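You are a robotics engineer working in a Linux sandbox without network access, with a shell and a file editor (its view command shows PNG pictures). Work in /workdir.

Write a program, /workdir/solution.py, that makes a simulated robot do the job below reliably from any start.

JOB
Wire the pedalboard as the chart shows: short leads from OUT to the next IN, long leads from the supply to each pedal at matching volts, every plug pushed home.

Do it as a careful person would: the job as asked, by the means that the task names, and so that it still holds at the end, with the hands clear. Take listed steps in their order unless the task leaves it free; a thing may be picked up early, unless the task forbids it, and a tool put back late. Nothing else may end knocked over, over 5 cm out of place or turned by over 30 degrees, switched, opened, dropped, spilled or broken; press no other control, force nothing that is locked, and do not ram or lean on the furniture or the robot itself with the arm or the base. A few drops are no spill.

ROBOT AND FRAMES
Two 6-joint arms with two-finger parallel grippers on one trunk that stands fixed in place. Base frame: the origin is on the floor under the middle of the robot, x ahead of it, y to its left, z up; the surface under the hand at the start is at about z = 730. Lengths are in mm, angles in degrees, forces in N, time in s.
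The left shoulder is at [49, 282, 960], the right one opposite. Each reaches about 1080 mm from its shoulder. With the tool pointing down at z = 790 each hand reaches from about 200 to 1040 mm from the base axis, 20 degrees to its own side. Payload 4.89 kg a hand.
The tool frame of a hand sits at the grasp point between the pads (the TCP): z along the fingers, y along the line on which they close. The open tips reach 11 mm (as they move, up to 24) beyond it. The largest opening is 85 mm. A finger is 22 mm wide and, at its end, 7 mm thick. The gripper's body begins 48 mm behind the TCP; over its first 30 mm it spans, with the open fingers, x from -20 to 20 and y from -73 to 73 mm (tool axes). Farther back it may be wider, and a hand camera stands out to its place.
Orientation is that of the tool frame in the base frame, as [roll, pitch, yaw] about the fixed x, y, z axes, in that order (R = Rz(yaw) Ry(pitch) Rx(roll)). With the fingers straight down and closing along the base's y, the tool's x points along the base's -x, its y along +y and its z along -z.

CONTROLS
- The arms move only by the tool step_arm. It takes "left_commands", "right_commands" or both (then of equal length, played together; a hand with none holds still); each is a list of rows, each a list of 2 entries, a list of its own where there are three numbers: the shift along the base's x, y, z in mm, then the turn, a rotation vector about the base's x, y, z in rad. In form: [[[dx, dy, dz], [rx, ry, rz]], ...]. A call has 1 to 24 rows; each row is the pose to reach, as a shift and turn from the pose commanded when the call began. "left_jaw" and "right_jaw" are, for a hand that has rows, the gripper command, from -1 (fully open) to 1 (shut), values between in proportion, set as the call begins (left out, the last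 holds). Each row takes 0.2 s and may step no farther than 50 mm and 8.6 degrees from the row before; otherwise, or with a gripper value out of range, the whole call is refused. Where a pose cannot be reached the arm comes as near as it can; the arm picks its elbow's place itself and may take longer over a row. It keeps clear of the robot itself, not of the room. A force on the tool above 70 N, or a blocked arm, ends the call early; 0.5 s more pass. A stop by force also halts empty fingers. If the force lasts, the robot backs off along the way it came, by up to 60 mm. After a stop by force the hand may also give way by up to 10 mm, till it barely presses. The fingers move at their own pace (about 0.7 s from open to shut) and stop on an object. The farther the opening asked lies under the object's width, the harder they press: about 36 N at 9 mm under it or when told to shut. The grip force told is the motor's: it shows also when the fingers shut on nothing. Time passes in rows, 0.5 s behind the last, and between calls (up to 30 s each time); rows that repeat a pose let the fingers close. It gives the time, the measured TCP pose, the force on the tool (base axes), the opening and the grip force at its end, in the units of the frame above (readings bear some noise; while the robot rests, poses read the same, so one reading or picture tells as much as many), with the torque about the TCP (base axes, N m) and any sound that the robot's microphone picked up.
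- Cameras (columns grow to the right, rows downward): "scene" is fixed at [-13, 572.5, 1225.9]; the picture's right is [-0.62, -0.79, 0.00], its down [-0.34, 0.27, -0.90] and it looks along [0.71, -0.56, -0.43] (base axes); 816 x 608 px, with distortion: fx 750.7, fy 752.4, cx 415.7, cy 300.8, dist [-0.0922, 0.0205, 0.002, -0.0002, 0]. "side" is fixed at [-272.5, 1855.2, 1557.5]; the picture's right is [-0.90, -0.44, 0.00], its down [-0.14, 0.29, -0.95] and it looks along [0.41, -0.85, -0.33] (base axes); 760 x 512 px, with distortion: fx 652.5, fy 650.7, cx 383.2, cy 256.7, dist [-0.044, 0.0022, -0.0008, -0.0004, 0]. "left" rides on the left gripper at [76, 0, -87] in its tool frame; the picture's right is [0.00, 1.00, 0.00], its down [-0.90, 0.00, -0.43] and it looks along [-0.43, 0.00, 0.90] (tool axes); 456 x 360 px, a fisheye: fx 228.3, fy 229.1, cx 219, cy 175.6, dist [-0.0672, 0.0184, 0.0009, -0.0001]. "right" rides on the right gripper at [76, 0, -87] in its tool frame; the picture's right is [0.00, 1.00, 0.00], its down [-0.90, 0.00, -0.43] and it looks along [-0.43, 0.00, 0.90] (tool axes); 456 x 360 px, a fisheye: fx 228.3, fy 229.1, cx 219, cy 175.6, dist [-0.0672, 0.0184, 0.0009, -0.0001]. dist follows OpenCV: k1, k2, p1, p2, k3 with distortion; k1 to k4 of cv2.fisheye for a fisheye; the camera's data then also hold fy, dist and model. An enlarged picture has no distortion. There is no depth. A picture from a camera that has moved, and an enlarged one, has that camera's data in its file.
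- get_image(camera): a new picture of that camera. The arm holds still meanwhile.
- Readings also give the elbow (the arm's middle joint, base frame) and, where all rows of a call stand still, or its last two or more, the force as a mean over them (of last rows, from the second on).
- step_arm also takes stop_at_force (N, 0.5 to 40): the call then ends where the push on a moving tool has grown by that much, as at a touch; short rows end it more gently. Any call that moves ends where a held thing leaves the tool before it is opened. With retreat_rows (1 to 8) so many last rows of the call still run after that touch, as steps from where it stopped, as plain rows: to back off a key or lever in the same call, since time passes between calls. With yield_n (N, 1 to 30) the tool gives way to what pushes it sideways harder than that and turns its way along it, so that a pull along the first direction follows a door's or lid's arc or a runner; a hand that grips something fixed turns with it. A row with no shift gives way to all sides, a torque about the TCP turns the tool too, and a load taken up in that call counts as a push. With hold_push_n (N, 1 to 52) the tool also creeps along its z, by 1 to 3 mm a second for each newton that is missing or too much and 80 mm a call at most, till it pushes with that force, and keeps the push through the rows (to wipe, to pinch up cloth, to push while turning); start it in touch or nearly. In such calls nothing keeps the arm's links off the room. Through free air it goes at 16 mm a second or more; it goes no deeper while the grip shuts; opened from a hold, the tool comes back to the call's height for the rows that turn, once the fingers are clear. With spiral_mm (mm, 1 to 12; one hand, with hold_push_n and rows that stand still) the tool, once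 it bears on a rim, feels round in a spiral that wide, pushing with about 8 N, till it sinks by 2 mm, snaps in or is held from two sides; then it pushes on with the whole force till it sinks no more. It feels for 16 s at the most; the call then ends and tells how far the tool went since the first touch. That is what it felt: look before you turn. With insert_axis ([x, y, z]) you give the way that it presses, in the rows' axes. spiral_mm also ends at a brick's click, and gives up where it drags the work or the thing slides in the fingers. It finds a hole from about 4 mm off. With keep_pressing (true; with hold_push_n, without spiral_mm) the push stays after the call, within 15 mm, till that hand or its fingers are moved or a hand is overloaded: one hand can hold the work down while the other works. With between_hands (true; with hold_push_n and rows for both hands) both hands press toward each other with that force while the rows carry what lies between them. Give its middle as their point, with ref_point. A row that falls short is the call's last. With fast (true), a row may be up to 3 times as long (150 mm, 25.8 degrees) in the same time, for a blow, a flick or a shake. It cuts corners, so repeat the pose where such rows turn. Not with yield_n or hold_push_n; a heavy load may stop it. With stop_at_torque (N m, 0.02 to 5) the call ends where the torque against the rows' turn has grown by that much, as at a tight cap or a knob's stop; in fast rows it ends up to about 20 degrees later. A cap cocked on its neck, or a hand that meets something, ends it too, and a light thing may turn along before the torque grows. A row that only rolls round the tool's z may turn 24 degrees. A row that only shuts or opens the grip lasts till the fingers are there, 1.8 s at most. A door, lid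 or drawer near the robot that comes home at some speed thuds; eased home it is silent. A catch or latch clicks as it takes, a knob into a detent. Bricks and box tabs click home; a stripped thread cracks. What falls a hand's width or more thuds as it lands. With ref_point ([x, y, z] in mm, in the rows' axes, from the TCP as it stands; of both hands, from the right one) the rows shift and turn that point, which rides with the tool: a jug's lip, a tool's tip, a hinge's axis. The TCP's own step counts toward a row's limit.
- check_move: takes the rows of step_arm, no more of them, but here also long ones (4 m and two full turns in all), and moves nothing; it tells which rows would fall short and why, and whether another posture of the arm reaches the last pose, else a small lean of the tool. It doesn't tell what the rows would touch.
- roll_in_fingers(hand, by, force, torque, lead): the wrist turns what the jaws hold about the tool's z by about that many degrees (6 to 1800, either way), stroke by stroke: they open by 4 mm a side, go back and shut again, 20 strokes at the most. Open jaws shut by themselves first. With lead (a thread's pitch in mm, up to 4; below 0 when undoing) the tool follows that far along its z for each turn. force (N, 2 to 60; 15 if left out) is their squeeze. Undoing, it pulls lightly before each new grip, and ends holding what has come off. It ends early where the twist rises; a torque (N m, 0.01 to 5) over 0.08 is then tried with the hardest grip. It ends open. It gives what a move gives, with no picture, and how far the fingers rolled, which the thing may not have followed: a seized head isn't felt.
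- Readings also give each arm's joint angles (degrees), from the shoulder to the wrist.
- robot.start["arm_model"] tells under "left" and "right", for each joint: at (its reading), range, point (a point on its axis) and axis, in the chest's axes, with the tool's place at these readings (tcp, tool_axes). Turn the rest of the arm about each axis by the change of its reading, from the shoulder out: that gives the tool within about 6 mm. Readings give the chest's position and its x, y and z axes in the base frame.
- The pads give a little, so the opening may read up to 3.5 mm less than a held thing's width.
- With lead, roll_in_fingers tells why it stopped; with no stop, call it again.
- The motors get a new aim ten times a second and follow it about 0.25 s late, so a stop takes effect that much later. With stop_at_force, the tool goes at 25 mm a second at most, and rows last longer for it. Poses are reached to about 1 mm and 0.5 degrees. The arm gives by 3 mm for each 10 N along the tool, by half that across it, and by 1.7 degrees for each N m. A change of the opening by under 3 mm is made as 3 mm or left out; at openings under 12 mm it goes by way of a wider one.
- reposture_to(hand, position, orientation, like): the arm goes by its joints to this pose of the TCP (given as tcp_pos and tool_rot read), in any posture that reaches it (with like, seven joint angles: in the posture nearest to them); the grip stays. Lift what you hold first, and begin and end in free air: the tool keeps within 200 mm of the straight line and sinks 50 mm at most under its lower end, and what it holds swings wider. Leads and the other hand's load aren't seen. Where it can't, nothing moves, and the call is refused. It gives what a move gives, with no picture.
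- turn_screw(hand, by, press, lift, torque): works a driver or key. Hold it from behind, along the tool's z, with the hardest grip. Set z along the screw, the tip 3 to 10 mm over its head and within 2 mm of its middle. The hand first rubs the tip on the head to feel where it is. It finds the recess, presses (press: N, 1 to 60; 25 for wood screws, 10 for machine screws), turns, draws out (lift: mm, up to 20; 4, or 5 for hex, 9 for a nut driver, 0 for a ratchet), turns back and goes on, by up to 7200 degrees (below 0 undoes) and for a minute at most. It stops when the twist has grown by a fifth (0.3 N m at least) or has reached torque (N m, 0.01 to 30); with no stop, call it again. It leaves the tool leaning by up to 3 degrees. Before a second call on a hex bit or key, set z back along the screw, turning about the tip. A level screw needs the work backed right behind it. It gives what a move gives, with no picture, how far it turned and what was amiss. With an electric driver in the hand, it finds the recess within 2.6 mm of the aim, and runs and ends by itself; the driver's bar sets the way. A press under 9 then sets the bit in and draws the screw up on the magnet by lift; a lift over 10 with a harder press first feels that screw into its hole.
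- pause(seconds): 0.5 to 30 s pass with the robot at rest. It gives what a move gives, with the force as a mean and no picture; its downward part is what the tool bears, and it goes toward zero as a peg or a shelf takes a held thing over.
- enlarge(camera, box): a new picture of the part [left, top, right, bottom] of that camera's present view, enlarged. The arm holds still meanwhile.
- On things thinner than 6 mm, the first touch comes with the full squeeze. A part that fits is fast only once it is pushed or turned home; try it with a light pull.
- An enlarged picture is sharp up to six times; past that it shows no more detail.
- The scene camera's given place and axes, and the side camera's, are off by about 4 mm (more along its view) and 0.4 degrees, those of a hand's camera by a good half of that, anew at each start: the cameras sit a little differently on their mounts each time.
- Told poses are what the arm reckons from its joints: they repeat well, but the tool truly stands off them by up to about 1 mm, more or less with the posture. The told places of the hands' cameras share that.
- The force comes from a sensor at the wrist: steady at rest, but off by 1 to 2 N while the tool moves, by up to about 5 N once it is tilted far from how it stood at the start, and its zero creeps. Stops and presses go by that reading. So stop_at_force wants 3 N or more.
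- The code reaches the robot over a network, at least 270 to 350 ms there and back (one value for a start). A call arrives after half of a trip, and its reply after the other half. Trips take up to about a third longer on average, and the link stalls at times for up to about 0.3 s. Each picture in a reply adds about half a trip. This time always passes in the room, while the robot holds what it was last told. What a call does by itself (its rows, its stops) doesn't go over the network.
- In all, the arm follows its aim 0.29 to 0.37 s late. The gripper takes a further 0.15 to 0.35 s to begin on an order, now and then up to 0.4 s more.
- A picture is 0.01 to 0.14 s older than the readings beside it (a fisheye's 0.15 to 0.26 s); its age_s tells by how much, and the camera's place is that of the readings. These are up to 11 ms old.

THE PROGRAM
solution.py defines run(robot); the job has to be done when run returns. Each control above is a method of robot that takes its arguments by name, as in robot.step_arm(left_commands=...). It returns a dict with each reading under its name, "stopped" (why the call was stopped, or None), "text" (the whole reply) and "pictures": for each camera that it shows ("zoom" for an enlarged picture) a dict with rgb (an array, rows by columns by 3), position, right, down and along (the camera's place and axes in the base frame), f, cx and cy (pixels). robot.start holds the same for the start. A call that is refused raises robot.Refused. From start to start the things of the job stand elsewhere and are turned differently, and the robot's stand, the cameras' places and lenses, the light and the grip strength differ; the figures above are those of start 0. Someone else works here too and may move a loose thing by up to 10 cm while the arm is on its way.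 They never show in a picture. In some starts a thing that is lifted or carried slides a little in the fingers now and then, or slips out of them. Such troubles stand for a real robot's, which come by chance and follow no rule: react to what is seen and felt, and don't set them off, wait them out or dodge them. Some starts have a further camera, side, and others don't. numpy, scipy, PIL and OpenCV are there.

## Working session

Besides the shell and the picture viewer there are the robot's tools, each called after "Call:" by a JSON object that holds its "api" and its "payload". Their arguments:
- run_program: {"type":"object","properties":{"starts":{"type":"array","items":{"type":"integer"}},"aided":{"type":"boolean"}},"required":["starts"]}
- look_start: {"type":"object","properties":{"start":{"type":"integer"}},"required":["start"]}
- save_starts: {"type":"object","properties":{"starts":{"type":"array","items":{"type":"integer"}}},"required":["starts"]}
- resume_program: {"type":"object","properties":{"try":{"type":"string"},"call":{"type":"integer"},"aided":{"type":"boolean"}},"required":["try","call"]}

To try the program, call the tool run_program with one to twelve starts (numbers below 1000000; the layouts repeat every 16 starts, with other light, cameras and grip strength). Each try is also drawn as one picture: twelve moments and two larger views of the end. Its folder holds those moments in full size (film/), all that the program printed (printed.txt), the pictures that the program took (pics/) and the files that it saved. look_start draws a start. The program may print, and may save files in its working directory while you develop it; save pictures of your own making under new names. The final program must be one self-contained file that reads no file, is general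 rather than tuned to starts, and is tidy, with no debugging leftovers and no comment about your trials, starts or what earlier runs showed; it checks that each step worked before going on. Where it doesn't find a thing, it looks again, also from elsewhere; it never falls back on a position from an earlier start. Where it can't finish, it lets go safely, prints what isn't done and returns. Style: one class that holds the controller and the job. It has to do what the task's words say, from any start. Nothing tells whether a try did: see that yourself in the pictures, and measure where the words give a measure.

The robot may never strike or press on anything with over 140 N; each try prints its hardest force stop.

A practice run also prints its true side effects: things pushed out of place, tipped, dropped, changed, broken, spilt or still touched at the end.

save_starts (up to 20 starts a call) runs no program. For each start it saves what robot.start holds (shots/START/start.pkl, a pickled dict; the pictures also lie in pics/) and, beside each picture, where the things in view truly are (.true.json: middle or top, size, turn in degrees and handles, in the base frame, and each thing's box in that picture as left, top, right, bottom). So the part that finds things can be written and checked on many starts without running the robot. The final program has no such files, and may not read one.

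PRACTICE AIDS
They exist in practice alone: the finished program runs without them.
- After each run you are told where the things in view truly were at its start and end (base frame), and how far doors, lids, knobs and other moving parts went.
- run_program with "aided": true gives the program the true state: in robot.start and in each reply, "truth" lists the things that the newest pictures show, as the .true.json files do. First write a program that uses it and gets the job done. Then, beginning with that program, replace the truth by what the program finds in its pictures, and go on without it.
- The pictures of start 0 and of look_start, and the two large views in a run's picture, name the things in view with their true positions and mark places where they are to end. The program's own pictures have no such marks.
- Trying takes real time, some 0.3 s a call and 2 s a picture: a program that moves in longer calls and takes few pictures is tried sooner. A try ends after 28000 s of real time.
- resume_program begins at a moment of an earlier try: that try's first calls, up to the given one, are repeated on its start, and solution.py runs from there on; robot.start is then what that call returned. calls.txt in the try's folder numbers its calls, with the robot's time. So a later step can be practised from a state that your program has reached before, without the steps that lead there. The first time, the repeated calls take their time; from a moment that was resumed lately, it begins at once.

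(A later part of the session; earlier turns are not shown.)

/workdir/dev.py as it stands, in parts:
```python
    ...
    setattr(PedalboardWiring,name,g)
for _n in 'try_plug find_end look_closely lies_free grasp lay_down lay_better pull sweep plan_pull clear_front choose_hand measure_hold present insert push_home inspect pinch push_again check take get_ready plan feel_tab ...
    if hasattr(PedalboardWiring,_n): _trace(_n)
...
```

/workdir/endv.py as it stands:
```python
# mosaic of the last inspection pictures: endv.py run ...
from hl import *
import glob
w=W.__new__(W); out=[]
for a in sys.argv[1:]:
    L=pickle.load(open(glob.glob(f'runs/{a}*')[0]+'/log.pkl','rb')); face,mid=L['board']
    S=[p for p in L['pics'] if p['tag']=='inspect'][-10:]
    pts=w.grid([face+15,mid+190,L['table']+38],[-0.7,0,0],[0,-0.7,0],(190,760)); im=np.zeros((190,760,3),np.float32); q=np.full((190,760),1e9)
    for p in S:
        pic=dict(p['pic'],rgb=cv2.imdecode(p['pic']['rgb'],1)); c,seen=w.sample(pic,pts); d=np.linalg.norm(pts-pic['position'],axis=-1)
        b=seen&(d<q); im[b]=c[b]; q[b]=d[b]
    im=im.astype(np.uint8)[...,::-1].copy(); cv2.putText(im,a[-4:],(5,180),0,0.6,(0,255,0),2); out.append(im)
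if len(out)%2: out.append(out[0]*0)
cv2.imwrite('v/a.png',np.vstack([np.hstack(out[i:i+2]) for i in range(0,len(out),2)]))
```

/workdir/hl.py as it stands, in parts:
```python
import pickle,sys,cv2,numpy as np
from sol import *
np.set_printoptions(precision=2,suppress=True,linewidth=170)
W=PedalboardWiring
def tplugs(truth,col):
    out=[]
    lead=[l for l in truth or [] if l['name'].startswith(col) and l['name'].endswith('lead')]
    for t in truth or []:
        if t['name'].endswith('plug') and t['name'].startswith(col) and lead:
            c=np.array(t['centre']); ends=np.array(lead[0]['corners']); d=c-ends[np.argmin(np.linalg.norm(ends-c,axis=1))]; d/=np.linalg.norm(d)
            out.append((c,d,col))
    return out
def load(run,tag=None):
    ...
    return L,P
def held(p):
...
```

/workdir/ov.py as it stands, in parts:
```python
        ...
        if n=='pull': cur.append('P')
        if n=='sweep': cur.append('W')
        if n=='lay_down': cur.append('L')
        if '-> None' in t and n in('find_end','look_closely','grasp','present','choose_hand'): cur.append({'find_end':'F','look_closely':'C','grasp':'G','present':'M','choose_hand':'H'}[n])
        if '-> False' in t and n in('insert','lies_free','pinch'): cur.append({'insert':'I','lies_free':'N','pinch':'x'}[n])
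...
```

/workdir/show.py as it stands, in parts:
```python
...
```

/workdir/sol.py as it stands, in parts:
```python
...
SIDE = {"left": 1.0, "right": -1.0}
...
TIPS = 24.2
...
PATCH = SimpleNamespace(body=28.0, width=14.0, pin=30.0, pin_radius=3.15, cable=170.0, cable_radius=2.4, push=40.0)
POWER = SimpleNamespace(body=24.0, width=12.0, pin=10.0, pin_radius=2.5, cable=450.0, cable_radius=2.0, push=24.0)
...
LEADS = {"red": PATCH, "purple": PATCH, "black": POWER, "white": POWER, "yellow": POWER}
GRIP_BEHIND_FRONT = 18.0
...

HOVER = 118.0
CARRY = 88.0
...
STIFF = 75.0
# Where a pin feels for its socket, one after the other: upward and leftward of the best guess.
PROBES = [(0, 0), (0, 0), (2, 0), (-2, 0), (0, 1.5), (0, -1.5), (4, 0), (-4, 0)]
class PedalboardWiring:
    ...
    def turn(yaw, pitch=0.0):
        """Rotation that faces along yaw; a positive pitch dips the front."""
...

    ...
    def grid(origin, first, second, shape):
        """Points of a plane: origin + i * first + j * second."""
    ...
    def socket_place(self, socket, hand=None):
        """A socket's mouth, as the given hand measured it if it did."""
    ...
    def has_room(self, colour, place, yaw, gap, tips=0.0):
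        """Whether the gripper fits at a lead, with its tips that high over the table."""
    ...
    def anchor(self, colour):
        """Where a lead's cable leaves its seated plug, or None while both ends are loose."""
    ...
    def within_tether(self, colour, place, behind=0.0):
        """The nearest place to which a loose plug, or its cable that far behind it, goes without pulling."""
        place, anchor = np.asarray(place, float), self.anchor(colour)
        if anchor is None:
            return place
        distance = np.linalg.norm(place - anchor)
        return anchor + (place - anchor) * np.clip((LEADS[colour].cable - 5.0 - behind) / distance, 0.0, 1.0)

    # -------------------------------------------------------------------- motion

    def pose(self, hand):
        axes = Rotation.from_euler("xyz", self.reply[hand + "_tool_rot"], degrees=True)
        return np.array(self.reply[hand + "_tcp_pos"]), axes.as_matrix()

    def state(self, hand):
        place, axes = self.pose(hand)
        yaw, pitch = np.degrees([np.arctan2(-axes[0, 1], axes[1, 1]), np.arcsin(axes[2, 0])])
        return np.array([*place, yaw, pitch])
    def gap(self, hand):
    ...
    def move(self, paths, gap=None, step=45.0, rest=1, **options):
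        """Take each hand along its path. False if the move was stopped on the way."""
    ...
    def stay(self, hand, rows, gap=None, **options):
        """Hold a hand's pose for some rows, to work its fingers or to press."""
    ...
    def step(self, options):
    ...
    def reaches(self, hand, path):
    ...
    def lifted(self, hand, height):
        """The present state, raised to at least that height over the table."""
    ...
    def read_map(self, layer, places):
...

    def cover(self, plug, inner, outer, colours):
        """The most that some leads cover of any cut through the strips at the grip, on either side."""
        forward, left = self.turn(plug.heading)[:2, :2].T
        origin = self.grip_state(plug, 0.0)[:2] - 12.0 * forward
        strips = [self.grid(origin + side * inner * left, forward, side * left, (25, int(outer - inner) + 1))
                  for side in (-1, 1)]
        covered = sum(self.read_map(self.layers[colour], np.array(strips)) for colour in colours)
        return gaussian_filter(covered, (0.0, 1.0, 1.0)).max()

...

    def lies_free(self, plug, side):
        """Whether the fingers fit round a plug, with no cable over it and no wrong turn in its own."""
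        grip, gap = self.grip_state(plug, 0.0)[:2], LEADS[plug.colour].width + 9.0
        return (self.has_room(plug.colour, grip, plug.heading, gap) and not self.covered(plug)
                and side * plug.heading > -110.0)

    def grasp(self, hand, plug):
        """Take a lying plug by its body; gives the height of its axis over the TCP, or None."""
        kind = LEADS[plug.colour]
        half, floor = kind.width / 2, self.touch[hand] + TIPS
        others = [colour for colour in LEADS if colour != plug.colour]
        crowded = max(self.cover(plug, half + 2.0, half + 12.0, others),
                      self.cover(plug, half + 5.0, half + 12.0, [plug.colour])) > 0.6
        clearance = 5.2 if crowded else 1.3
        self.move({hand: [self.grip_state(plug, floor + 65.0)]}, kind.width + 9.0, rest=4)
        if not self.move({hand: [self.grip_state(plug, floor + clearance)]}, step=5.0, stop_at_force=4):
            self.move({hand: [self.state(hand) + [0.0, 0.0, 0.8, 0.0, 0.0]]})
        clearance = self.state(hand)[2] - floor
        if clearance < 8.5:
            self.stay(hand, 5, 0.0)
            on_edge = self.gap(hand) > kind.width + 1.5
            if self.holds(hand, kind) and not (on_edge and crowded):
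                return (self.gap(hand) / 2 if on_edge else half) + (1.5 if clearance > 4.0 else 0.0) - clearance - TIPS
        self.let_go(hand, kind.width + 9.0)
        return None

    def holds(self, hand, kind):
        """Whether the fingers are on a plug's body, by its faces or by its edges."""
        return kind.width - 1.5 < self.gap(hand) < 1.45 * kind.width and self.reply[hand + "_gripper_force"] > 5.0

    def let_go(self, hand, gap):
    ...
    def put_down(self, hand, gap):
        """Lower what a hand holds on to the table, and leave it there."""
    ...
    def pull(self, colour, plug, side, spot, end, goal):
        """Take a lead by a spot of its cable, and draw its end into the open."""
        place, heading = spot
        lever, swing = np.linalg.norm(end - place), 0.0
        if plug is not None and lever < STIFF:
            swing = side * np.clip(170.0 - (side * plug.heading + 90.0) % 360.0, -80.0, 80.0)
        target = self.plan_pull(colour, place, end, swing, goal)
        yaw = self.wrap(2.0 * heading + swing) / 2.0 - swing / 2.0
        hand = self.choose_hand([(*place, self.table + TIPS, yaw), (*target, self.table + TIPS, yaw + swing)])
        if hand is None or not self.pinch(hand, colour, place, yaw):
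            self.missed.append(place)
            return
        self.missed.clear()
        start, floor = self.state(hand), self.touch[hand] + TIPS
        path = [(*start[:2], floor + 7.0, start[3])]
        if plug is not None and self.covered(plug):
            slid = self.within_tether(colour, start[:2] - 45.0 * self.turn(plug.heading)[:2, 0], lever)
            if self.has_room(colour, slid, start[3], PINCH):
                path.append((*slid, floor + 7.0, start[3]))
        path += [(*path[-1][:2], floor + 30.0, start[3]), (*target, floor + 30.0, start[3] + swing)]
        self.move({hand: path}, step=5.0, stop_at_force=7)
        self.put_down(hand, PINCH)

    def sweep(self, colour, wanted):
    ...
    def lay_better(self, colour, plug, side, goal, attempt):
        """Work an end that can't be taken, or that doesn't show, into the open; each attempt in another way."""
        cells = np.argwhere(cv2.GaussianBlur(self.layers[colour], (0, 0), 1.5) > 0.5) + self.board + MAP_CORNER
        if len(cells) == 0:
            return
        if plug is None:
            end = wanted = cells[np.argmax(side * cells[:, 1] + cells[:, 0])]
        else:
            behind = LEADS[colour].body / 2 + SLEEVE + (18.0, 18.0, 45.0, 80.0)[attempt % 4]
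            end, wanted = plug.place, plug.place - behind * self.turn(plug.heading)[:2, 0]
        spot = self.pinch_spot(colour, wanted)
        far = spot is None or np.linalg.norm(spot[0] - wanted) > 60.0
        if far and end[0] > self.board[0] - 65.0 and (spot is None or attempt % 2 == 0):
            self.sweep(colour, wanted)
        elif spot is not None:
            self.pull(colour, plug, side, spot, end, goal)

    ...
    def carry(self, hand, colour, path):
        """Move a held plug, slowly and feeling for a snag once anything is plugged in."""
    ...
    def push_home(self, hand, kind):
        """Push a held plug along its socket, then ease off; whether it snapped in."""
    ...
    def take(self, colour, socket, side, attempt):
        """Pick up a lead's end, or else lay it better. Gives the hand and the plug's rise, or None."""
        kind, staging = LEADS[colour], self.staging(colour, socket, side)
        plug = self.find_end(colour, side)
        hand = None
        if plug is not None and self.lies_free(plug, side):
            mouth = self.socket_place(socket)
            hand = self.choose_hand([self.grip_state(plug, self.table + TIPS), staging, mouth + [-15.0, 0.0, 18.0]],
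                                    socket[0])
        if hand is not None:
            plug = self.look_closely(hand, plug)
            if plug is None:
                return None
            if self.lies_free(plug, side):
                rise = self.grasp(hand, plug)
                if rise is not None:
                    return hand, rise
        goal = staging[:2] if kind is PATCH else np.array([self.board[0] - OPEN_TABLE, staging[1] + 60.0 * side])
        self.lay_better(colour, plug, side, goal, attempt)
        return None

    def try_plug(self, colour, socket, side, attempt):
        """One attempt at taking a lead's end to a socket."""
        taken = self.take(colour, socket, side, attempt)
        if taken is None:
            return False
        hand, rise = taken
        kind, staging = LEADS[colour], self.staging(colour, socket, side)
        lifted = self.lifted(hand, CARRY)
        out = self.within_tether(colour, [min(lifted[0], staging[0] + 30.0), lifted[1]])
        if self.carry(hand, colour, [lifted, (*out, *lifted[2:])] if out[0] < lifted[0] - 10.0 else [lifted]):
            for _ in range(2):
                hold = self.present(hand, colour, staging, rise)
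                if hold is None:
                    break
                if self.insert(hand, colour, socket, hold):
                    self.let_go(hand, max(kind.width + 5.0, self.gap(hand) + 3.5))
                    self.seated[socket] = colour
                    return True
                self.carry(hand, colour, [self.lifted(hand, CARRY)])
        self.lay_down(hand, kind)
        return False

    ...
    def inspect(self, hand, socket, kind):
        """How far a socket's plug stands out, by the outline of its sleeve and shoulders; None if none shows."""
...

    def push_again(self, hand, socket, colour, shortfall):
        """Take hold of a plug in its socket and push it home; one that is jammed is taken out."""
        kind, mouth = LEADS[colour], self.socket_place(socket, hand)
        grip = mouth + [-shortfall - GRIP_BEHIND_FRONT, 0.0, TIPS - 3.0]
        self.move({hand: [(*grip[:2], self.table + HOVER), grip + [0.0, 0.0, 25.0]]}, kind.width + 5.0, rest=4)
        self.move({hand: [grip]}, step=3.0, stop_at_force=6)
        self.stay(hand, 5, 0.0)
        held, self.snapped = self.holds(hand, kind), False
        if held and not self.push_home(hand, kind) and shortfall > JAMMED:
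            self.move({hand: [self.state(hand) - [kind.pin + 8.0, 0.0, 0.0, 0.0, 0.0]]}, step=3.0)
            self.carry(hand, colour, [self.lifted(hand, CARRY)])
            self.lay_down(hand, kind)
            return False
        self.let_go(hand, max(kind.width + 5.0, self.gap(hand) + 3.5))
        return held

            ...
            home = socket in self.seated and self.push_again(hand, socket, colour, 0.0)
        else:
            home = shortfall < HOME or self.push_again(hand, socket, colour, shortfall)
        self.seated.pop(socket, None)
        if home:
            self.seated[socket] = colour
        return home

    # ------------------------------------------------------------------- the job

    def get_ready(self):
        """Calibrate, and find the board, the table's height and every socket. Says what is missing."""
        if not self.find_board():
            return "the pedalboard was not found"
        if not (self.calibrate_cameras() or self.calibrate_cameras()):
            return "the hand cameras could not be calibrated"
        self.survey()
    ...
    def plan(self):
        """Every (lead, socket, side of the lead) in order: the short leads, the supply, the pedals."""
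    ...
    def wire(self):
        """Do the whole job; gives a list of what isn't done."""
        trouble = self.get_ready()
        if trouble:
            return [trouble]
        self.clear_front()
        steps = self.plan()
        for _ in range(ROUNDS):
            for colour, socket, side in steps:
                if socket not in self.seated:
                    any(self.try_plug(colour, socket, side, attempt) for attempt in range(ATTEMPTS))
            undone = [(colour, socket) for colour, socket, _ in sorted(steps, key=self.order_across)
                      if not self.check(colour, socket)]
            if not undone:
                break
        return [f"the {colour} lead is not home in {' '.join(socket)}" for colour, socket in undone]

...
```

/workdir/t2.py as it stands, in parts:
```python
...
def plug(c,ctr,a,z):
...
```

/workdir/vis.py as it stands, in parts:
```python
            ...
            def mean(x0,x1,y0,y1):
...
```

View /workdir/v/top1.png

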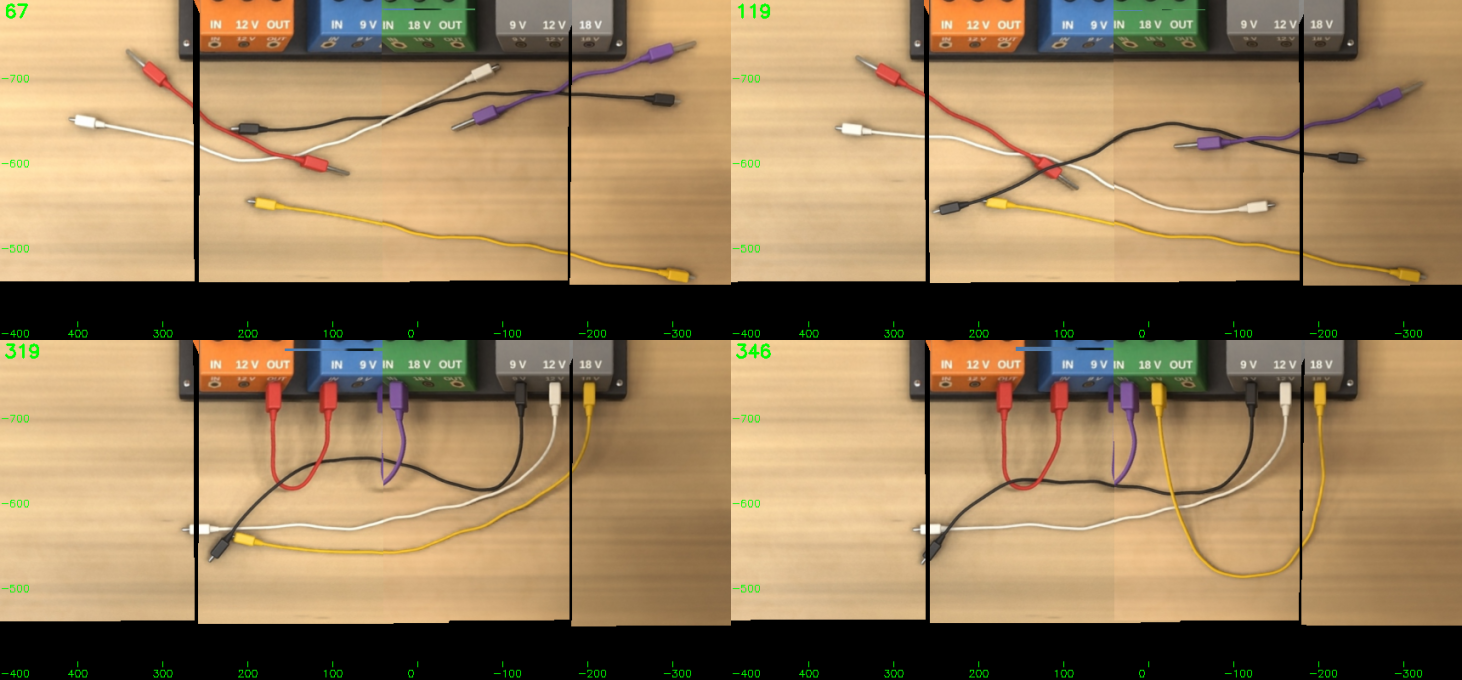

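```bash
cd /workdir; python3 - <<'E'
s=open('sol.py').read()
def rep(a,b):
    global s
    assert s.count(a)==1,(s.count(a),a)
    s=s.replace(a,b)
def between(a,b,new):
    global s
    i=s.index(a); j=s.index(b,i)
    s=s[:i]+new+s[j:]

between('HOVER = 118.0','# Where a pin feels','''# Heights of the TCP over the table: empty, and with a plug skimming, carried and hanging by its lead.
HOVER = 118.0
SKIM = 48.0
CARRY = 88.0
HANG = 240.0

ATTEMPTS = 8
ROUNDS = 3
# How far a plug that is home may seem to stand out, and the opening that goes round a cable.
HOME = 0.7
PINCH = 15.0
# How far before the sockets there is open table, and up to what length a cable steers its plug.
OPEN_TABLE = 180.0
STIFF = 75.0
# The way in which a long lead, stretched from its seated plug, passes clear of the short leads.
STRETCH = 130.0
''')

rep('''    # -------------------------------------------------------------------- motion
''','''    def stretched(self, colour, side):
        """Where the loose plug of a long lead lies when its cable is drawn straight into the open."""
        return self.anchor(colour) + (LEADS[colour].cable - 30.0) * self.turn(STRETCH * side)[:2, 0]

    # -------------------------------------------------------------------- motion
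''')

between('    def cover(self, plug, inner','    def lies_free','''    def cover(self, plug, along, across, own=False):
        """How much the other leads, or its own, cover of a rectangle in a lying plug's axes."""
        forward, left = self.turn(plug.heading)[:2, :2].T
        size = np.ptp([along, across], axis=1).astype(int) + 1
        points = self.grid(plug.place + min(along) * forward + min(across) * left, forward, left, size)
        return gaussian_filter(sum(self.read_map(layer, points) for colour, layer in self.layers.items()
                                   if (colour == plug.colour) == own), 1.0)

    def covered(self, plug):
        """Whether another lead runs over a plug's body."""
        end = LEADS[plug.colour].body / 2
        return self.cover(plug, (-end - 5.0, end - 2.0), (-2.0, 2.0)).mean(1).max() > 0.55

    def crossed(self, plug):
        """Whether another lead runs across a plug's pin."""
        kind = LEADS[plug.colour]
        along = (kind.body / 2 - 2.0, kind.body / 2 + kind.pin + 2.0)
        return all(self.cover(plug, along, (6.0 * side, 9.0 * side)).max() > 0.5 for side in (-1, 1))

    def crowded(self, plug):
        """Whether a cable lies where the fingers come down beside a plug."""
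        kind = LEADS[plug.colour]
        along = kind.body / 2 - GRIP_BEHIND_FRONT + np.array([-12.0, 12.0])
        return any(self.cover(plug, along, side * (kind.width / 2 + np.array([inner, 12.0])), own).max() > 0.6
                   for side in (-1, 1) for inner, own in ((2.0, False), (5.0, True)))

''')

between('        half, floor = kind.width / 2, self.touch[hand] + TIPS','        clearance = 5.2','''        half, floor, crowded = kind.width / 2, self.touch[hand] + TIPS, self.crowded(plug)
''')

rep('''    def holds(self, hand, kind):''','''    def unhook(self, hand, plug):
        """Draw the pin of a plug that was just taken back from under a cable."""
        x, y, z, yaw, _ = self.state(hand)
        kind = LEADS[plug.colour]
        back = np.array([x, y]) - (kind.pin + 8.0) * self.turn(yaw)[:2, 0]
        if self.crossed(plug) and self.has_room(plug.colour, back, yaw, kind.width):
            self.carry(hand, plug.colour, [(x, y, z + 4.5, yaw), (*back, z + 4.5, yaw)])

    def holds(self, hand, kind):''')

rep('''                if rise is not None:
                    return hand, rise
        goal = staging[:2] if kind is PATCH else np.array([self.board[0] - OPEN_TABLE, staging[1] + 60.0 * side])
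''','''                if rise is not None:
                    self.unhook(hand, plug)
                    return hand, rise
        if kind is PATCH:
            goal = staging[:2]
        elif self.anchor(colour) is None:
            goal = np.array([self.board[0] - OPEN_TABLE, staging[1] + 60.0 * side])
        else:
            goal = self.stretched(colour, side)
''')

rep('''        self.put_down(hand, PINCH)
''','''        self.put_down(hand, PINCH + 10.0)
''')

rep('''        far = spot is None or np.linalg.norm(spot[0] - wanted) > 60.0
        if far and end[0] > self.board[0] - 65.0 and (spot is None or attempt % 2 == 0):''',
'''        awkward = spot is None or attempt % 2 == 0 and (self.missed or np.linalg.norm(spot[0] - wanted) > 60.0)
        if awkward and end[0] > self.board[0] - 65.0:''')

between('    def try_plug(self','            for _ in range(2):\n                hold','''    def draw_out(self, hand, colour, staging, side):
        """Bring a plug that was just taken into the open, so that its lead catches no other.

        A long lead keeps low until its cable is out from under the short ones. A short lead
        that is loose at both ends is hung up by the plug, so that what lies over it slides off.
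        """
        x, y, _, yaw, _ = self.state(hand)
        long, loose = LEADS[colour] is POWER, self.anchor(colour) is None
        z, front = (self.table + SKIM, self.board[0] - OPEN_TABLE) if long else (staging[2], staging[0] + 30.0)
        out = self.within_tether(colour, [min(x, front), y])
        if not self.carry(hand, colour, [(x, y, z, yaw), (*out, z, yaw)][:1 + (out[0] < x - 10.0)]):
            return False
        path = []
        if long and not loose:
            path = [(*self.stretched(colour, side), z, STRETCH * side)]
        elif loose and not long:
            path = [(*out, self.table + HANG, yaw), staging + [-50.0, -110.0 * side, HANG - CARRY, 0.0, 0.0]]
        if path and self.reaches(hand, path):
            self.carry(hand, colour, path)
        return self.carry(hand, colour, [self.lifted(hand, CARRY)])

    def try_plug(self, colour, socket, side, attempt):
        """One attempt at taking a lead's end to a socket."""
        taken = self.take(colour, socket, side, attempt)
        if taken is None:
            return False
        hand, rise = taken
        kind, staging = LEADS[colour], self.staging(colour, socket, side)
        if self.draw_out(hand, colour, staging, side):
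''')

between('    def push_again(self','    # ------------------------------------------------------------------- the job','''    def push_again(self, hand, socket, kind, shortfall):
        """Take hold of a plug in its socket and push it home; whether there was one."""
        grip = self.socket_place(socket, hand) + [-shortfall - GRIP_BEHIND_FRONT, 0.0, TIPS - 3.0]
        self.move({hand: [(*grip[:2], self.table + HOVER), grip + [0.0, 0.0, 25.0]]}, kind.width + 5.0, rest=4)
        self.move({hand: [grip]}, step=3.0, stop_at_force=6)
        self.stay(hand, 5, 0.0)
        held, self.snapped = self.holds(hand, kind), False
        if held:
            self.push_home(hand, kind)
        self.let_go(hand, max(kind.width + 5.0, self.gap(hand) + 3.5))
        return held

    def check(self, colour, socket):
        """Look at a socket, and push again what doesn't show as home. Whether its plug is home now."""
        kind, y = LEADS[colour], self.socket_place(socket)[1]
        hand = max((hand for hand in SIDE if socket[0] in self.units[hand]), key=lambda hand: SIDE[hand] * y)
        shortfall = self.inspect(hand, socket, kind)
        if shortfall is None or shortfall > HOME:
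            expected = shortfall is not None or socket in self.seated
            if not (expected and self.push_again(hand, socket, kind, shortfall or 0.0)):
                self.seated.pop(socket, None)
                return False
            shortfall = self.inspect(hand, socket, kind)
        self.seated[socket] = colour
        return shortfall is None or shortfall < 2.0 * HOME

''')

rep('''        steps = self.plan()
        for _ in range(ROUNDS):
            for colour, socket, side in steps:
''','''        steps = self.plan()
        short = [step for step in steps if LEADS[step[0]] is PATCH]
        for _ in range(ROUNDS):
            for colour, socket, side in short + steps:
''')
open('sol.py','w').write(s)
d=open('dev.py').read()
d=d.replace("'try_plug find_end","'draw_out crossed try_plug find_end")
open('dev.py','w').write(d)
o=open('ov.py').read()
o=o.replace("        if n=='sweep': cur.append('W')\n","        if n=='sweep': cur.append('W')\n        if n=='crossed' and '-> True' in t: cur.append('u')\n")
open('ov.py','w').write(o)
E
awk 'length>120' sol.py; python3 -c "import sol"; cat sol.py dev.py > solution.py
```

```text
(no output)
```

Call:
{"api": "run_program", "payload": {"starts": [1015,1010,1013,1021], "aided": true}}

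```text
start 1015: the program ran to its end; ended at 1051 s after 491 calls; force stops 0; side effects: none; picture: runs/019_start1015/film.png
truly, at the start (base frame, mm): red patch lead middle [690.0, 227.0, 734.0]; red patch plug middle [726.0, 340.0, 737.0], turned 67.0 degrees; red patch plug middle [650.0, 116.0, 737.0], turned 70.0 degrees; purple patch lead middle [696.0, -181.0, 735.0]; purple patch plug middle [654.0, -71.0, 737.0], turned 111.0 degrees; purple patch plug middle [733.0, -293.0, 737.0], turned 124.0 degrees; black power lead middle [696.0, -44.0, 732.0]; black power plug middle [715.0, 200.0, 736.0], turned 78.0 degrees; black power plug middle [675.0, -288.0, 736.0], turned 89.0 degrees; white power lead middle [676.0, 151.0, 733.0]; white power plug middle [651.0, 394.0, 736.0], turned 74.0 degrees; white power plug middle [713.0, -91.0, 736.0], turned 103.0 degrees; yellow power lead middle [512.0, -61.0, 732.0]; yellow power plug middle [554.0, 181.0, 736.0], turned 79.0 degrees; yellow power plug middle [470.0, -303.0, 736.0], turned 98.0 degrees
truly, at the end (base frame, mm): red patch lead middle [648.0, 152.0, 760.0]; red patch plug middle [720.0, 181.0, 771.0], turned -118.0 degrees; red patch plug middle [720.0, 123.0, 771.0], turned -28.0 degrees; purple patch lead middle [648.0, 34.0, 761.0]; purple patch plug middle [720.0, 61.0, 771.0], turned 112.0 degrees; purple patch plug middle [720.0, 3.0, 771.0], turned 25.0 degrees; black power lead middle [632.0, 24.0, 753.0]; black power plug middle [712.0, 212.0, 771.0], turned -54.0 degrees; black power plug middle [712.0, -162.0, 771.0], turned 2.0 degrees; white power lead middle [624.0, -37.0, 744.0]; white power plug middle [711.0, 92.0, 770.0], turned 178.0 degrees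; white power plug middle [712.0, -126.0, 771.0], turned 13.0 degrees; yellow power lead middle [588.0, -115.0, 747.0]; yellow power plug middle [712.0, -28.0, 771.0], turned 94.0 degrees; yellow power plug middle [712.0, -198.0, 770.0], turned 0.0 degrees

start 1010: the program ran to its end; ended at 1073 s after 522 calls; force stops 0; side effects: none; picture: runs/019_start1010/film.png
truly, at the start (base frame, mm): red patch lead middle [672.0, 205.0, 735.0]; red patch plug middle [710.0, 317.0, 737.0], turned 59.0 degrees; red patch plug middle [629.0, 95.0, 737.0], turned 67.0 degrees; purple patch lead middle [672.0, -173.0, 733.0]; purple patch plug middle [667.0, -55.0, 737.0], turned 97.0 degrees; purple patch plug middle [675.0, -291.0, 737.0], turned 98.0 degrees; black power lead middle [634.0, -69.0, 733.0]; black power plug middle [689.0, 169.0, 736.0], turned 80.0 degrees; black power plug middle [576.0, -306.0, 736.0], turned 17.0 degrees; white power lead middle [657.0, 145.0, 734.0]; white power plug middle [606.0, 385.0, 736.0], turned 99.0 degrees; white power plug middle [708.0, -95.0, 736.0], turned 109.0 degrees; yellow power lead middle [612.0, -23.0, 733.0]; yellow power plug middle [606.0, 223.0, 736.0], turned -84.0 degrees; yellow power plug middle [614.0, -268.0, 736.0], turned 94.0 degrees
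truly, at the end (base frame, mm): red patch lead middle [649.0, 154.0, 760.0]; red patch plug middle [720.0, 181.0, 771.0], turned 103.0 degrees; red patch plug middle [720.0, 123.0, 771.0], turned 1.0 degrees; purple patch lead middle [648.0, 34.0, 762.0]; purple patch plug middle [720.0, 61.0, 771.0], turned 137.0 degrees; purple patch plug middle [720.0, 3.0, 771.0], turned -48.0 degrees; black power lead middle [597.0, -87.0, 746.0]; black power plug middle [712.0, -28.0, 771.0], turned -3.0 degrees; black power plug middle [712.0, -198.0, 771.0], turned 47.0 degrees; white power lead middle [630.0, -28.0, 756.0]; white power plug middle [712.0, 92.0, 771.0], turned -84.0 degrees; white power plug middle [712.0, -126.0, 771.0], turned -121.0 degrees; yellow power lead middle [630.0, 21.0, 755.0]; yellow power plug middle [712.0, 212.0, 771.0], turned 138.0 degrees; yellow power plug middle [712.0, -162.0, 771.0], turned 12.0 degrees

start 1013: the program ran to its end; ended at 861 s after 433 calls; force stops 0; side effects: none; picture: runs/019_start1013/film.png
truly, at the start (base frame, mm): red patch lead middle [757.0, 217.0, 734.0]; red patch plug middle [741.0, 333.0, 737.0], turned 22.0 degrees; red patch plug middle [775.0, 100.0, 738.0], turned 179.0 degrees; purple patch lead middle [788.0, -152.0, 733.0]; purple patch plug middle [770.0, -35.0, 737.0], turned 104.0 degrees; purple patch plug middle [806.0, -269.0, 737.0], turned 105.0 degrees; black power lead middle [702.0, -84.0, 732.0]; black power plug middle [731.0, 160.0, 736.0], turned -59.0 degrees; black power plug middle [671.0, -327.0, 736.0], turned -81.0 degrees; white power lead middle [656.0, 75.0, 732.0]; white power plug middle [630.0, 319.0, 736.0], turned 97.0 degrees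; white power plug middle [682.0, -169.0, 736.0], turned 93.0 degrees; yellow power lead middle [737.0, -11.0, 732.0]; yellow power plug middle [788.0, 230.0, 736.0], turned -99.0 degrees; yellow power plug middle [694.0, -253.0, 736.0], turned -112.0 degrees
truly, at the end (base frame, mm): red patch lead middle [749.0, 154.0, 760.0]; red patch plug middle [820.0, 181.0, 771.0], turned 157.0 degrees; red patch plug middle [820.0, 123.0, 771.0], turned -18.0 degrees; purple patch lead middle [748.0, 33.0, 762.0]; purple patch plug middle [820.0, 61.0, 771.0], turned -123.0 degrees; purple patch plug middle [820.0, 3.0, 771.0], turned 20.0 degrees; black power lead middle [731.0, -89.0, 752.0]; black power plug middle [812.0, -28.0, 771.0], turned 94.0 degrees; black power plug middle [812.0, -198.0, 771.0], turned -10.0 degrees; white power lead middle [731.0, 26.0, 749.0]; white power plug middle [812.0, 212.0, 771.0], turned 167.0 degrees; white power plug middle [812.0, -162.0, 771.0], turned -25.0 degrees; yellow power lead middle [729.0, 10.0, 750.0]; yellow power plug middle [812.0, 92.0, 771.0], turned 179.0 degrees; yellow power plug middle [812.0, -126.0, 771.0], turned 4.0 degrees

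start 1021: the program ran to its end; ended at 1013 s after 493 calls; force stops 0; side effects: none; picture: runs/019_start1021/film.png
truly, at the start (base frame, mm): red patch lead middle [687.0, 141.0, 733.0]; red patch plug middle [676.0, 259.0, 737.0], turned 173.0 degrees; red patch plug middle [698.0, 24.0, 740.0], turned -2.0 degrees; purple patch lead middle [657.0, -75.0, 733.0]; purple patch plug middle [631.0, 40.0, 737.0], turned 108.0 degrees; purple patch plug middle [684.0, -190.0, 737.0], turned 110.0 degrees; black power lead middle [684.0, -64.0, 732.0]; black power plug middle [622.0, 173.0, 736.0], turned 104.0 degrees; black power plug middle [749.0, -301.0, 736.0], turned 104.0 degrees; white power lead middle [710.0, -72.0, 733.0]; white power plug middle [693.0, 173.0, 738.0], turned 2.0 degrees; white power plug middle [700.0, -315.0, 736.0], turned 128.0 degrees; yellow power lead middle [556.0, 52.0, 732.0]; yellow power plug middle [562.0, 298.0, 736.0], turned 88.0 degrees; yellow power plug middle [550.0, -193.0, 736.0], turned 107.0 degrees; wiring chart middle [951.0, 20.0, 863.0], turned -90.0 degrees
truly, at the end (base frame, mm): red patch lead middle [648.0, 153.0, 761.0]; red patch plug middle [720.0, 181.0, 771.0], turned 147.0 degrees; red patch plug middle [720.0, 123.0, 771.0], turned -124.0 degrees; purple patch lead middle [648.0, 36.0, 761.0]; purple patch plug middle [720.0, 61.0, 771.0], turned -132.0 degrees; purple patch plug middle [720.0, 3.0, 771.0], turned -6.0 degrees; black power lead middle [595.0, -25.0, 746.0]; black power plug middle [712.0, 92.0, 771.0], turned 143.0 degrees; black power plug middle [712.0, -126.0, 771.0], turned -7.0 degrees; white power lead middle [589.0, -114.0, 748.0]; white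 power plug middle [712.0, -28.0, 771.0], turned -160.0 degrees; white power plug middle [712.0, -198.0, 771.0], turned 9.0 degrees; yellow power lead middle [631.0, 24.0, 757.0]; yellow power plug middle [712.0, 212.0, 771.0], turned -146.0 degrees; yellow power plug middle [712.0, -162.0, 771.0], turned 20.0 degrees
truly, parts that move: mailer right inner wall turns from 90 (shut) to 0 (open) degrees: -0 at the start, -0 to -0 on the way, -0 at the end
```

```bash
cd /workdir; cp sol.py sol_v5.py; python3 ov.py 019; python3 endv.py 019_start1015 019_start1010 019_start1013 019_start1021
```

```text
019_start1010 END real 966 sim 1073 bo 
    clear[PWPP@0] r:DROUT[NP@122] r:DROUT r:CHIN p:CHOUT[GP@198] p:CHOUT[u@224] p:DEIN w:PO9[NP@284] w:PO9 y:PO12 b:PO18 b:DE18[GP@385] b:DE18 w:CH9 y:DR12
019_start1013 END real 734 sim 861 boa 
    clear[PW@0] r:DROUT r:CHIN[u@119] p:CHOUT[NxP@148] p:CHOUT[NxP@157] p:CHOUT[NW@166] p:CHOUT p:DEIN y:PO9 w:PO12 b:PO18 b:DE18 y:CH9 w:DR12
019_start1015 END real 838 sim 1051 bo 
    clear[WPxPxPWW@0] r:DROUT[NW@131] r:DROUT r:CHIN p:CHOUT[GP@201] p:CHOUT p:DEIN w:PO9 b:PO12 y:PO18 y:DE18 w:CH9(bb) b:DR12 AGAINPOWER,18 V 1.20@469
019_start1021 END real 883 sim 1012 bo 
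    clear[PWPWPWP@0] r:DROUT r:CHIN p:CHOUT p:DEIN[u@253] b:PO9[NP@282] b:PO9 y:PO12 w:PO18 w:DE18 b:CH9 y:DR12
```

View /workdir/runs/019_start1015/film.png

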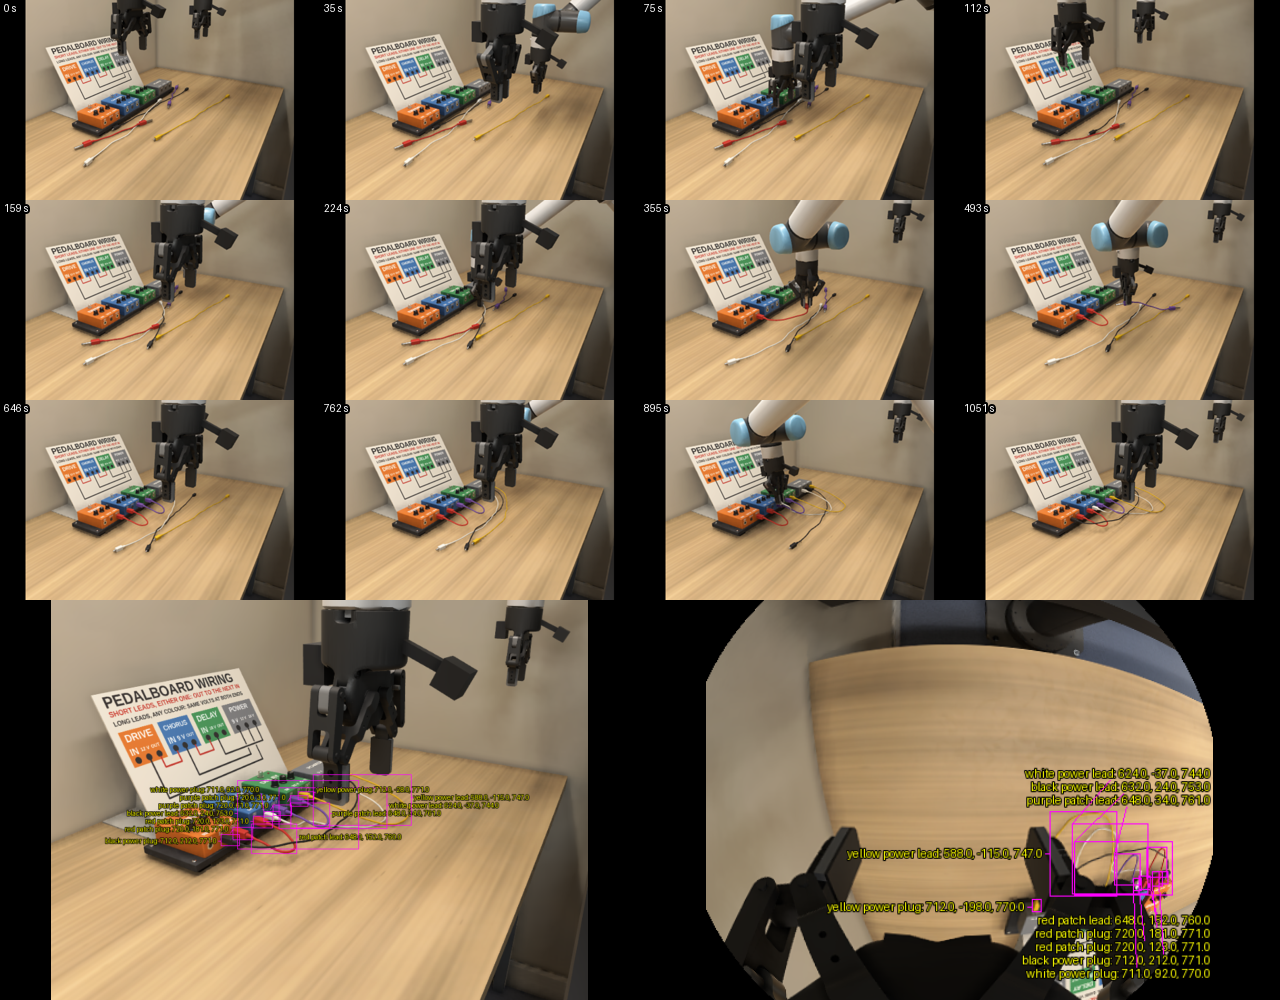

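View /workdir/v/a.png

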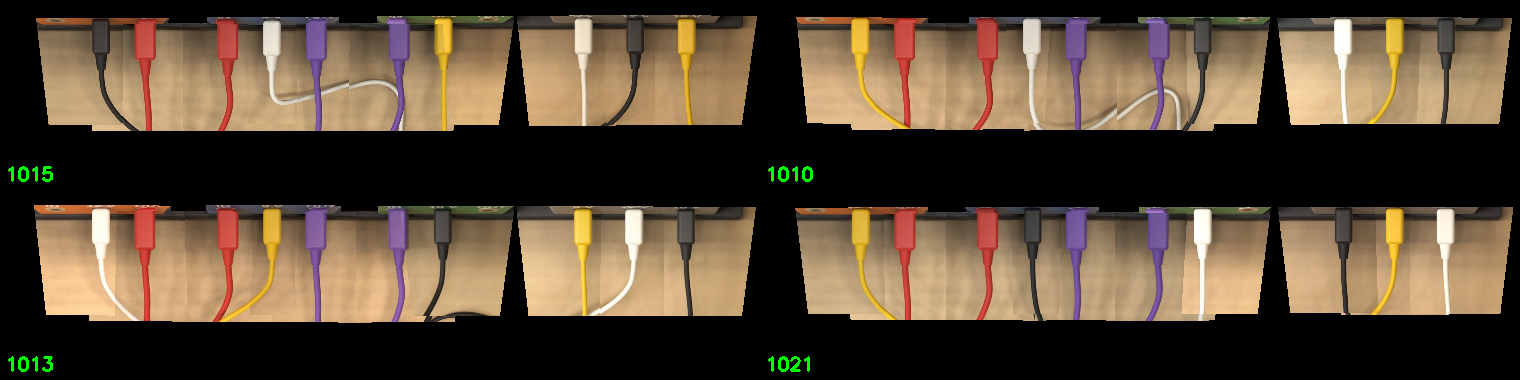

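```bash
cd /workdir; cat t21.py; python3 show.py 019_start1013 148 172 | cut -c1-140; grep -n "draw_out" runs/019_start1021/log.txt | cut -c1-150 | head -24
```

```text
from hl import *
import glob,re,inspect as I,textwrap
import sol
src=textwrap.dedent(I.getsource(W.inspect)).replace('return most - cell * match.argmax() if match.max() > 0.6 else None','return most - cell * match.argmax(),match.max()')
ns={}; exec(src,vars(sol),ns)
rows=[]
for d in sorted(glob.glob('runs/01[5-9]*')):
    run=d[5:]; L,P=load(run,'inspect'); T=open(d+'/log.txt').read()
    w=W.__new__(W); w.board=L['board']; w.units=L['units']; w.touch=L['touch']; w.table=L['table']; w.send=lambda *a:True
    for p in P:
        m=re.search(r'inspect \((\w+),\((\w+),([^)]+)\),kind\) -> \S+ #%d '%p['n'],T); so=(m[2],m[3]); kd=POWER if 'V' in so[1] else PATCH
        w.look=lambda *a:p['pic']
        sf,sc=ns['inspect'](w,m[1],so,kd); mouth=w.socket_place(so)
        face=23.5+50*round((L['board'][0]-23.5)/50)
        tp=[t['centre'] for t in p['truth'] if t['name'].endswith('plug') and abs(t['centre'][1]-mouth[1])<6 and t['centre'][2]>765]
        tr=face-(12 if kd is POWER else 4)-tp[0][0] if tp else None
        rows.append((kd is POWER,tr,round(sf,1),round(float(sc),2),run[-2:],p['n'],p['seated'].get(so)))
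for k in (False,True):
  for tr in sorted({r[1] for r in rows if r[0]==k},key=str):
    R=[r for r in rows if r[0]==k and r[1]==tr]; a=np.array([r[2:4] for r in R])
    print('power' if k else 'patch',tr,len(R),'sf',np.percentile(a[:,0],[0,10,50,90,100]),'score',np.percentile(a[:,1],[0,10,50,100]))
print([r[2:] for r in rows if r[1] is not None and r[3]<0.68])
#148 try_plug l [813.4 122.9 848.8] p-2 y-0 F [0.3 0.3 -0.1] g19.2 gf 0.0
try_plug -> True #148
TRY (purple,(CHORUS,OUT),1,0) call 148 t 257.4
find_end (purple,1) -> {purple 96.00 0.94 [772.6,-45.1]} #153
lies_free -> False #153
plan_pull (purple,[775.6,-77.1],[772.6,-45.1],-16.00,[693.6,60.9]) -> [676.0,6.5] #153
#154 choose_hand l [379.7 380.0 999.0] p-0 y0 F [0.4 0.1 -0.1] g85.1 gf 0.1
choose_hand -> right #155
#156 pinch r [775.5 -78.1 847.7] p-0 y-80 F [0.5 -0.6 -0.3] g85.1 gf 0.1
pinch (right,purple,[775.6,-77.1],-79.95) -> False #157
pull (purple,{purple 96.00 0.94 [772.6,-45.1]},1,([775.6,-77.1],-79.95),[772.6,-45.1],[693.6,60.9]) -> None #157
lay_better (purple,{purple 96.00 0.94 [772.6,-45.1]},1,[693.6,60.9],0) -> None #157
take -> None #157
try_plug -> False #157
TRY (purple,(CHORUS,OUT),1,1) call 157 t 270.1
find_end (purple,1) -> {purple 96.00 0.94 [772.6,-45.1]} #162
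lies_free -> False #162
plan_pull (purple,[775.6,-77.1],[772.6,-45.1],-16.00,[693.6,60.9]) -> [676.0,6.5] #162
#163 choose_hand l [379.9 379.8 999.8] p-0 y0 F [0.3 0.3 -0.2] g85.1 gf 0.2
choose_hand -> right #164
#165 pinch r [775.4 -77.0 848.0] p-0 y-80 F [0.7 -0.2 -0.7] g85.1 gf 0.0
pinch (right,purple,[775.6,-77.1],-79.82) -> False #166
pull (purple,{purple 96.00 0.94 [772.6,-45.1]},1,([775.6,-77.1],-79.82),[772.6,-45.1],[693.6,60.9]) -> None #166
lay_better (purple,{purple 96.00 0.94 [772.6,-45.1]},1,[693.6,60.9],1) -> None #166
take -> None #166
try_plug -> False #166
TRY (purple,(CHORUS,OUT),1,2) call 166 t 283.7
find_end (purple,1) -> {purple 98.00 0.94 [771.6,-45.1]} #171
lies_free -> False #171
#172 choose_hand l [380.0 379.8 999.8] p-0 y0 F [0.5 0.7 -0.2] g85.1 gf 0.0
167:      #178 draw_out l [509.0, 242.6, 817.7] [-179.6, 0.0, -74.0] F [0.7, 0.4, -0.8] gap 14.0 gf 26.5   
168:      #180 draw_out l [509.4, 242.8, 969.7] [180.0, -0.2, -74.0] F [0.3, 0.1, -1.2] gap 14.0 gf 26.6   
169:      #181 draw_out l [543.8, 71.1, 969.5] [-179.9, 0.2, -130.1] F [-0.1, 0.6, -0.7] gap 14.0 gf 26.3   
170:      #182 draw_out l [543.8, 71.1, 969.6] [-179.9, 0.2, -130.0] F [0.2, 0.4, -0.7] gap 14.0 gf 26.9   
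171:  draw_out (left,red,[593.1,181.0,817.7,50.0,0.0],1) -> True #182 
204:      #209 draw_out l [512.9, 108.3, 817.5] [-179.9, 0.0, 32.0] F [0.7, 0.4, -1.1] gap 14.0 gf 27.0 {'stop_at_force': 12}  
205:      #210 draw_out l [512.8, 108.3, 817.4] [-179.9, 0.0, 32.0] F [0.5, 0.5, -1.0] gap 14.0 gf 27.2 {'stop_at_force': 12}  
206:  draw_out (left,red,[593.1,68.0,817.7,-50.0,0.0],-1) -> True #210 
238:      #236 draw_out l [565.7, 25.7, 817.2] [-179.9, -0.4, -87.9] F [-0.4, 0.3, -0.6] gap 14.0 gf 26.8 {'stop_at_force': 12}  
239:      #238 draw_out l [567.1, 25.2, 970.6] [179.9, -0.1, -87.9] F [-0.5, 0.3, -1.2] gap 14.0 gf 26.9 {'stop_at_force': 12}  
240:      #239 draw_out l [543.3, -49.2, 969.3] [-179.8, 0.4, -130.0] F [0.0, 0.8, -0.3] gap 14.0 gf 26.5 {'stop_at_force': 12}  
241:      #240 draw_out l [543.3, -49.1, 969.3] [-179.8, 0.4, -130.0] F [0.0, 0.8, -0.1] gap 14.0 gf 26.2 {'stop_at_force': 12}  
242:  draw_out (left,purple,[593.1,61.0,817.7,50.0,0.0],1) -> True #240 
276:      #268 draw_out r [557.0, -2.3, 818.3] [-179.9, 0.0, 48.2] F [-0.4, -0.1, -0.3] gap 14.0 gf 26.9 {'stop_at_force': 12}  
277:      #269 draw_out r [556.9, -2.3, 818.2] [179.6, 0.1, 48.2] F [-0.6, 0.1, -0.1] gap 14.0 gf 26.5 {'stop_at_force': 12}  
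278:  draw_out (right,purple,[593.1,-52.0,817.7,-50.0,0.0],-1) -> True #269 
333:      #313 draw_out r [507.6, -243.1, 777.4] [179.7, 0.0, 104.2] F [-0.1, 0.5, 0.1] gap 12.0 gf 26.8 {'stop_at_force': 12}  
334:      #314 draw_out r [507.8, -242.9, 817.8] [-179.6, -0.2, 104.2] F [-0.2, 0.6, -0.2] gap 12.0 gf 26.8 {'stop_at_force': 12}  
335:  draw_out (right,black,[593.1,-126.0,817.7,-50.0,0.0],-1) -> True #314 
367:      #340 draw_out r [549.8, -187.0, 777.5] [-179.5, 0.0, 89.9] F [-0.1, 0.2, -0.4] gap 12.0 gf 27.0 {'stop_at_force': 7}  
368:      #341 draw_out r [549.7, -186.8, 817.7] [179.8, 0.0, 89.9] F [-0.5, 0.6, 0.1] gap 12.0 gf 26.9 {'stop_at_force': 7}  
369:  draw_out (right,yellow,[593.1,-162.0,817.7,-50.0,0.0],-1) -> True #341 
401:      #367 draw_out r [537.5, -212.9, 777.2] [-179.7, -0.2, 135.6] F [-0.1, 0.3, -0.1] gap 12.0 gf 26.6 {'stop_at_force': 7}  
402:      #368 draw_out r [537.3, -212.6, 817.7] [179.8, -0.2, 135.6] F [-0.1, 0.1, -0.2] gap 12.0 gf 27.3 {'stop_at_force': 7}  
```

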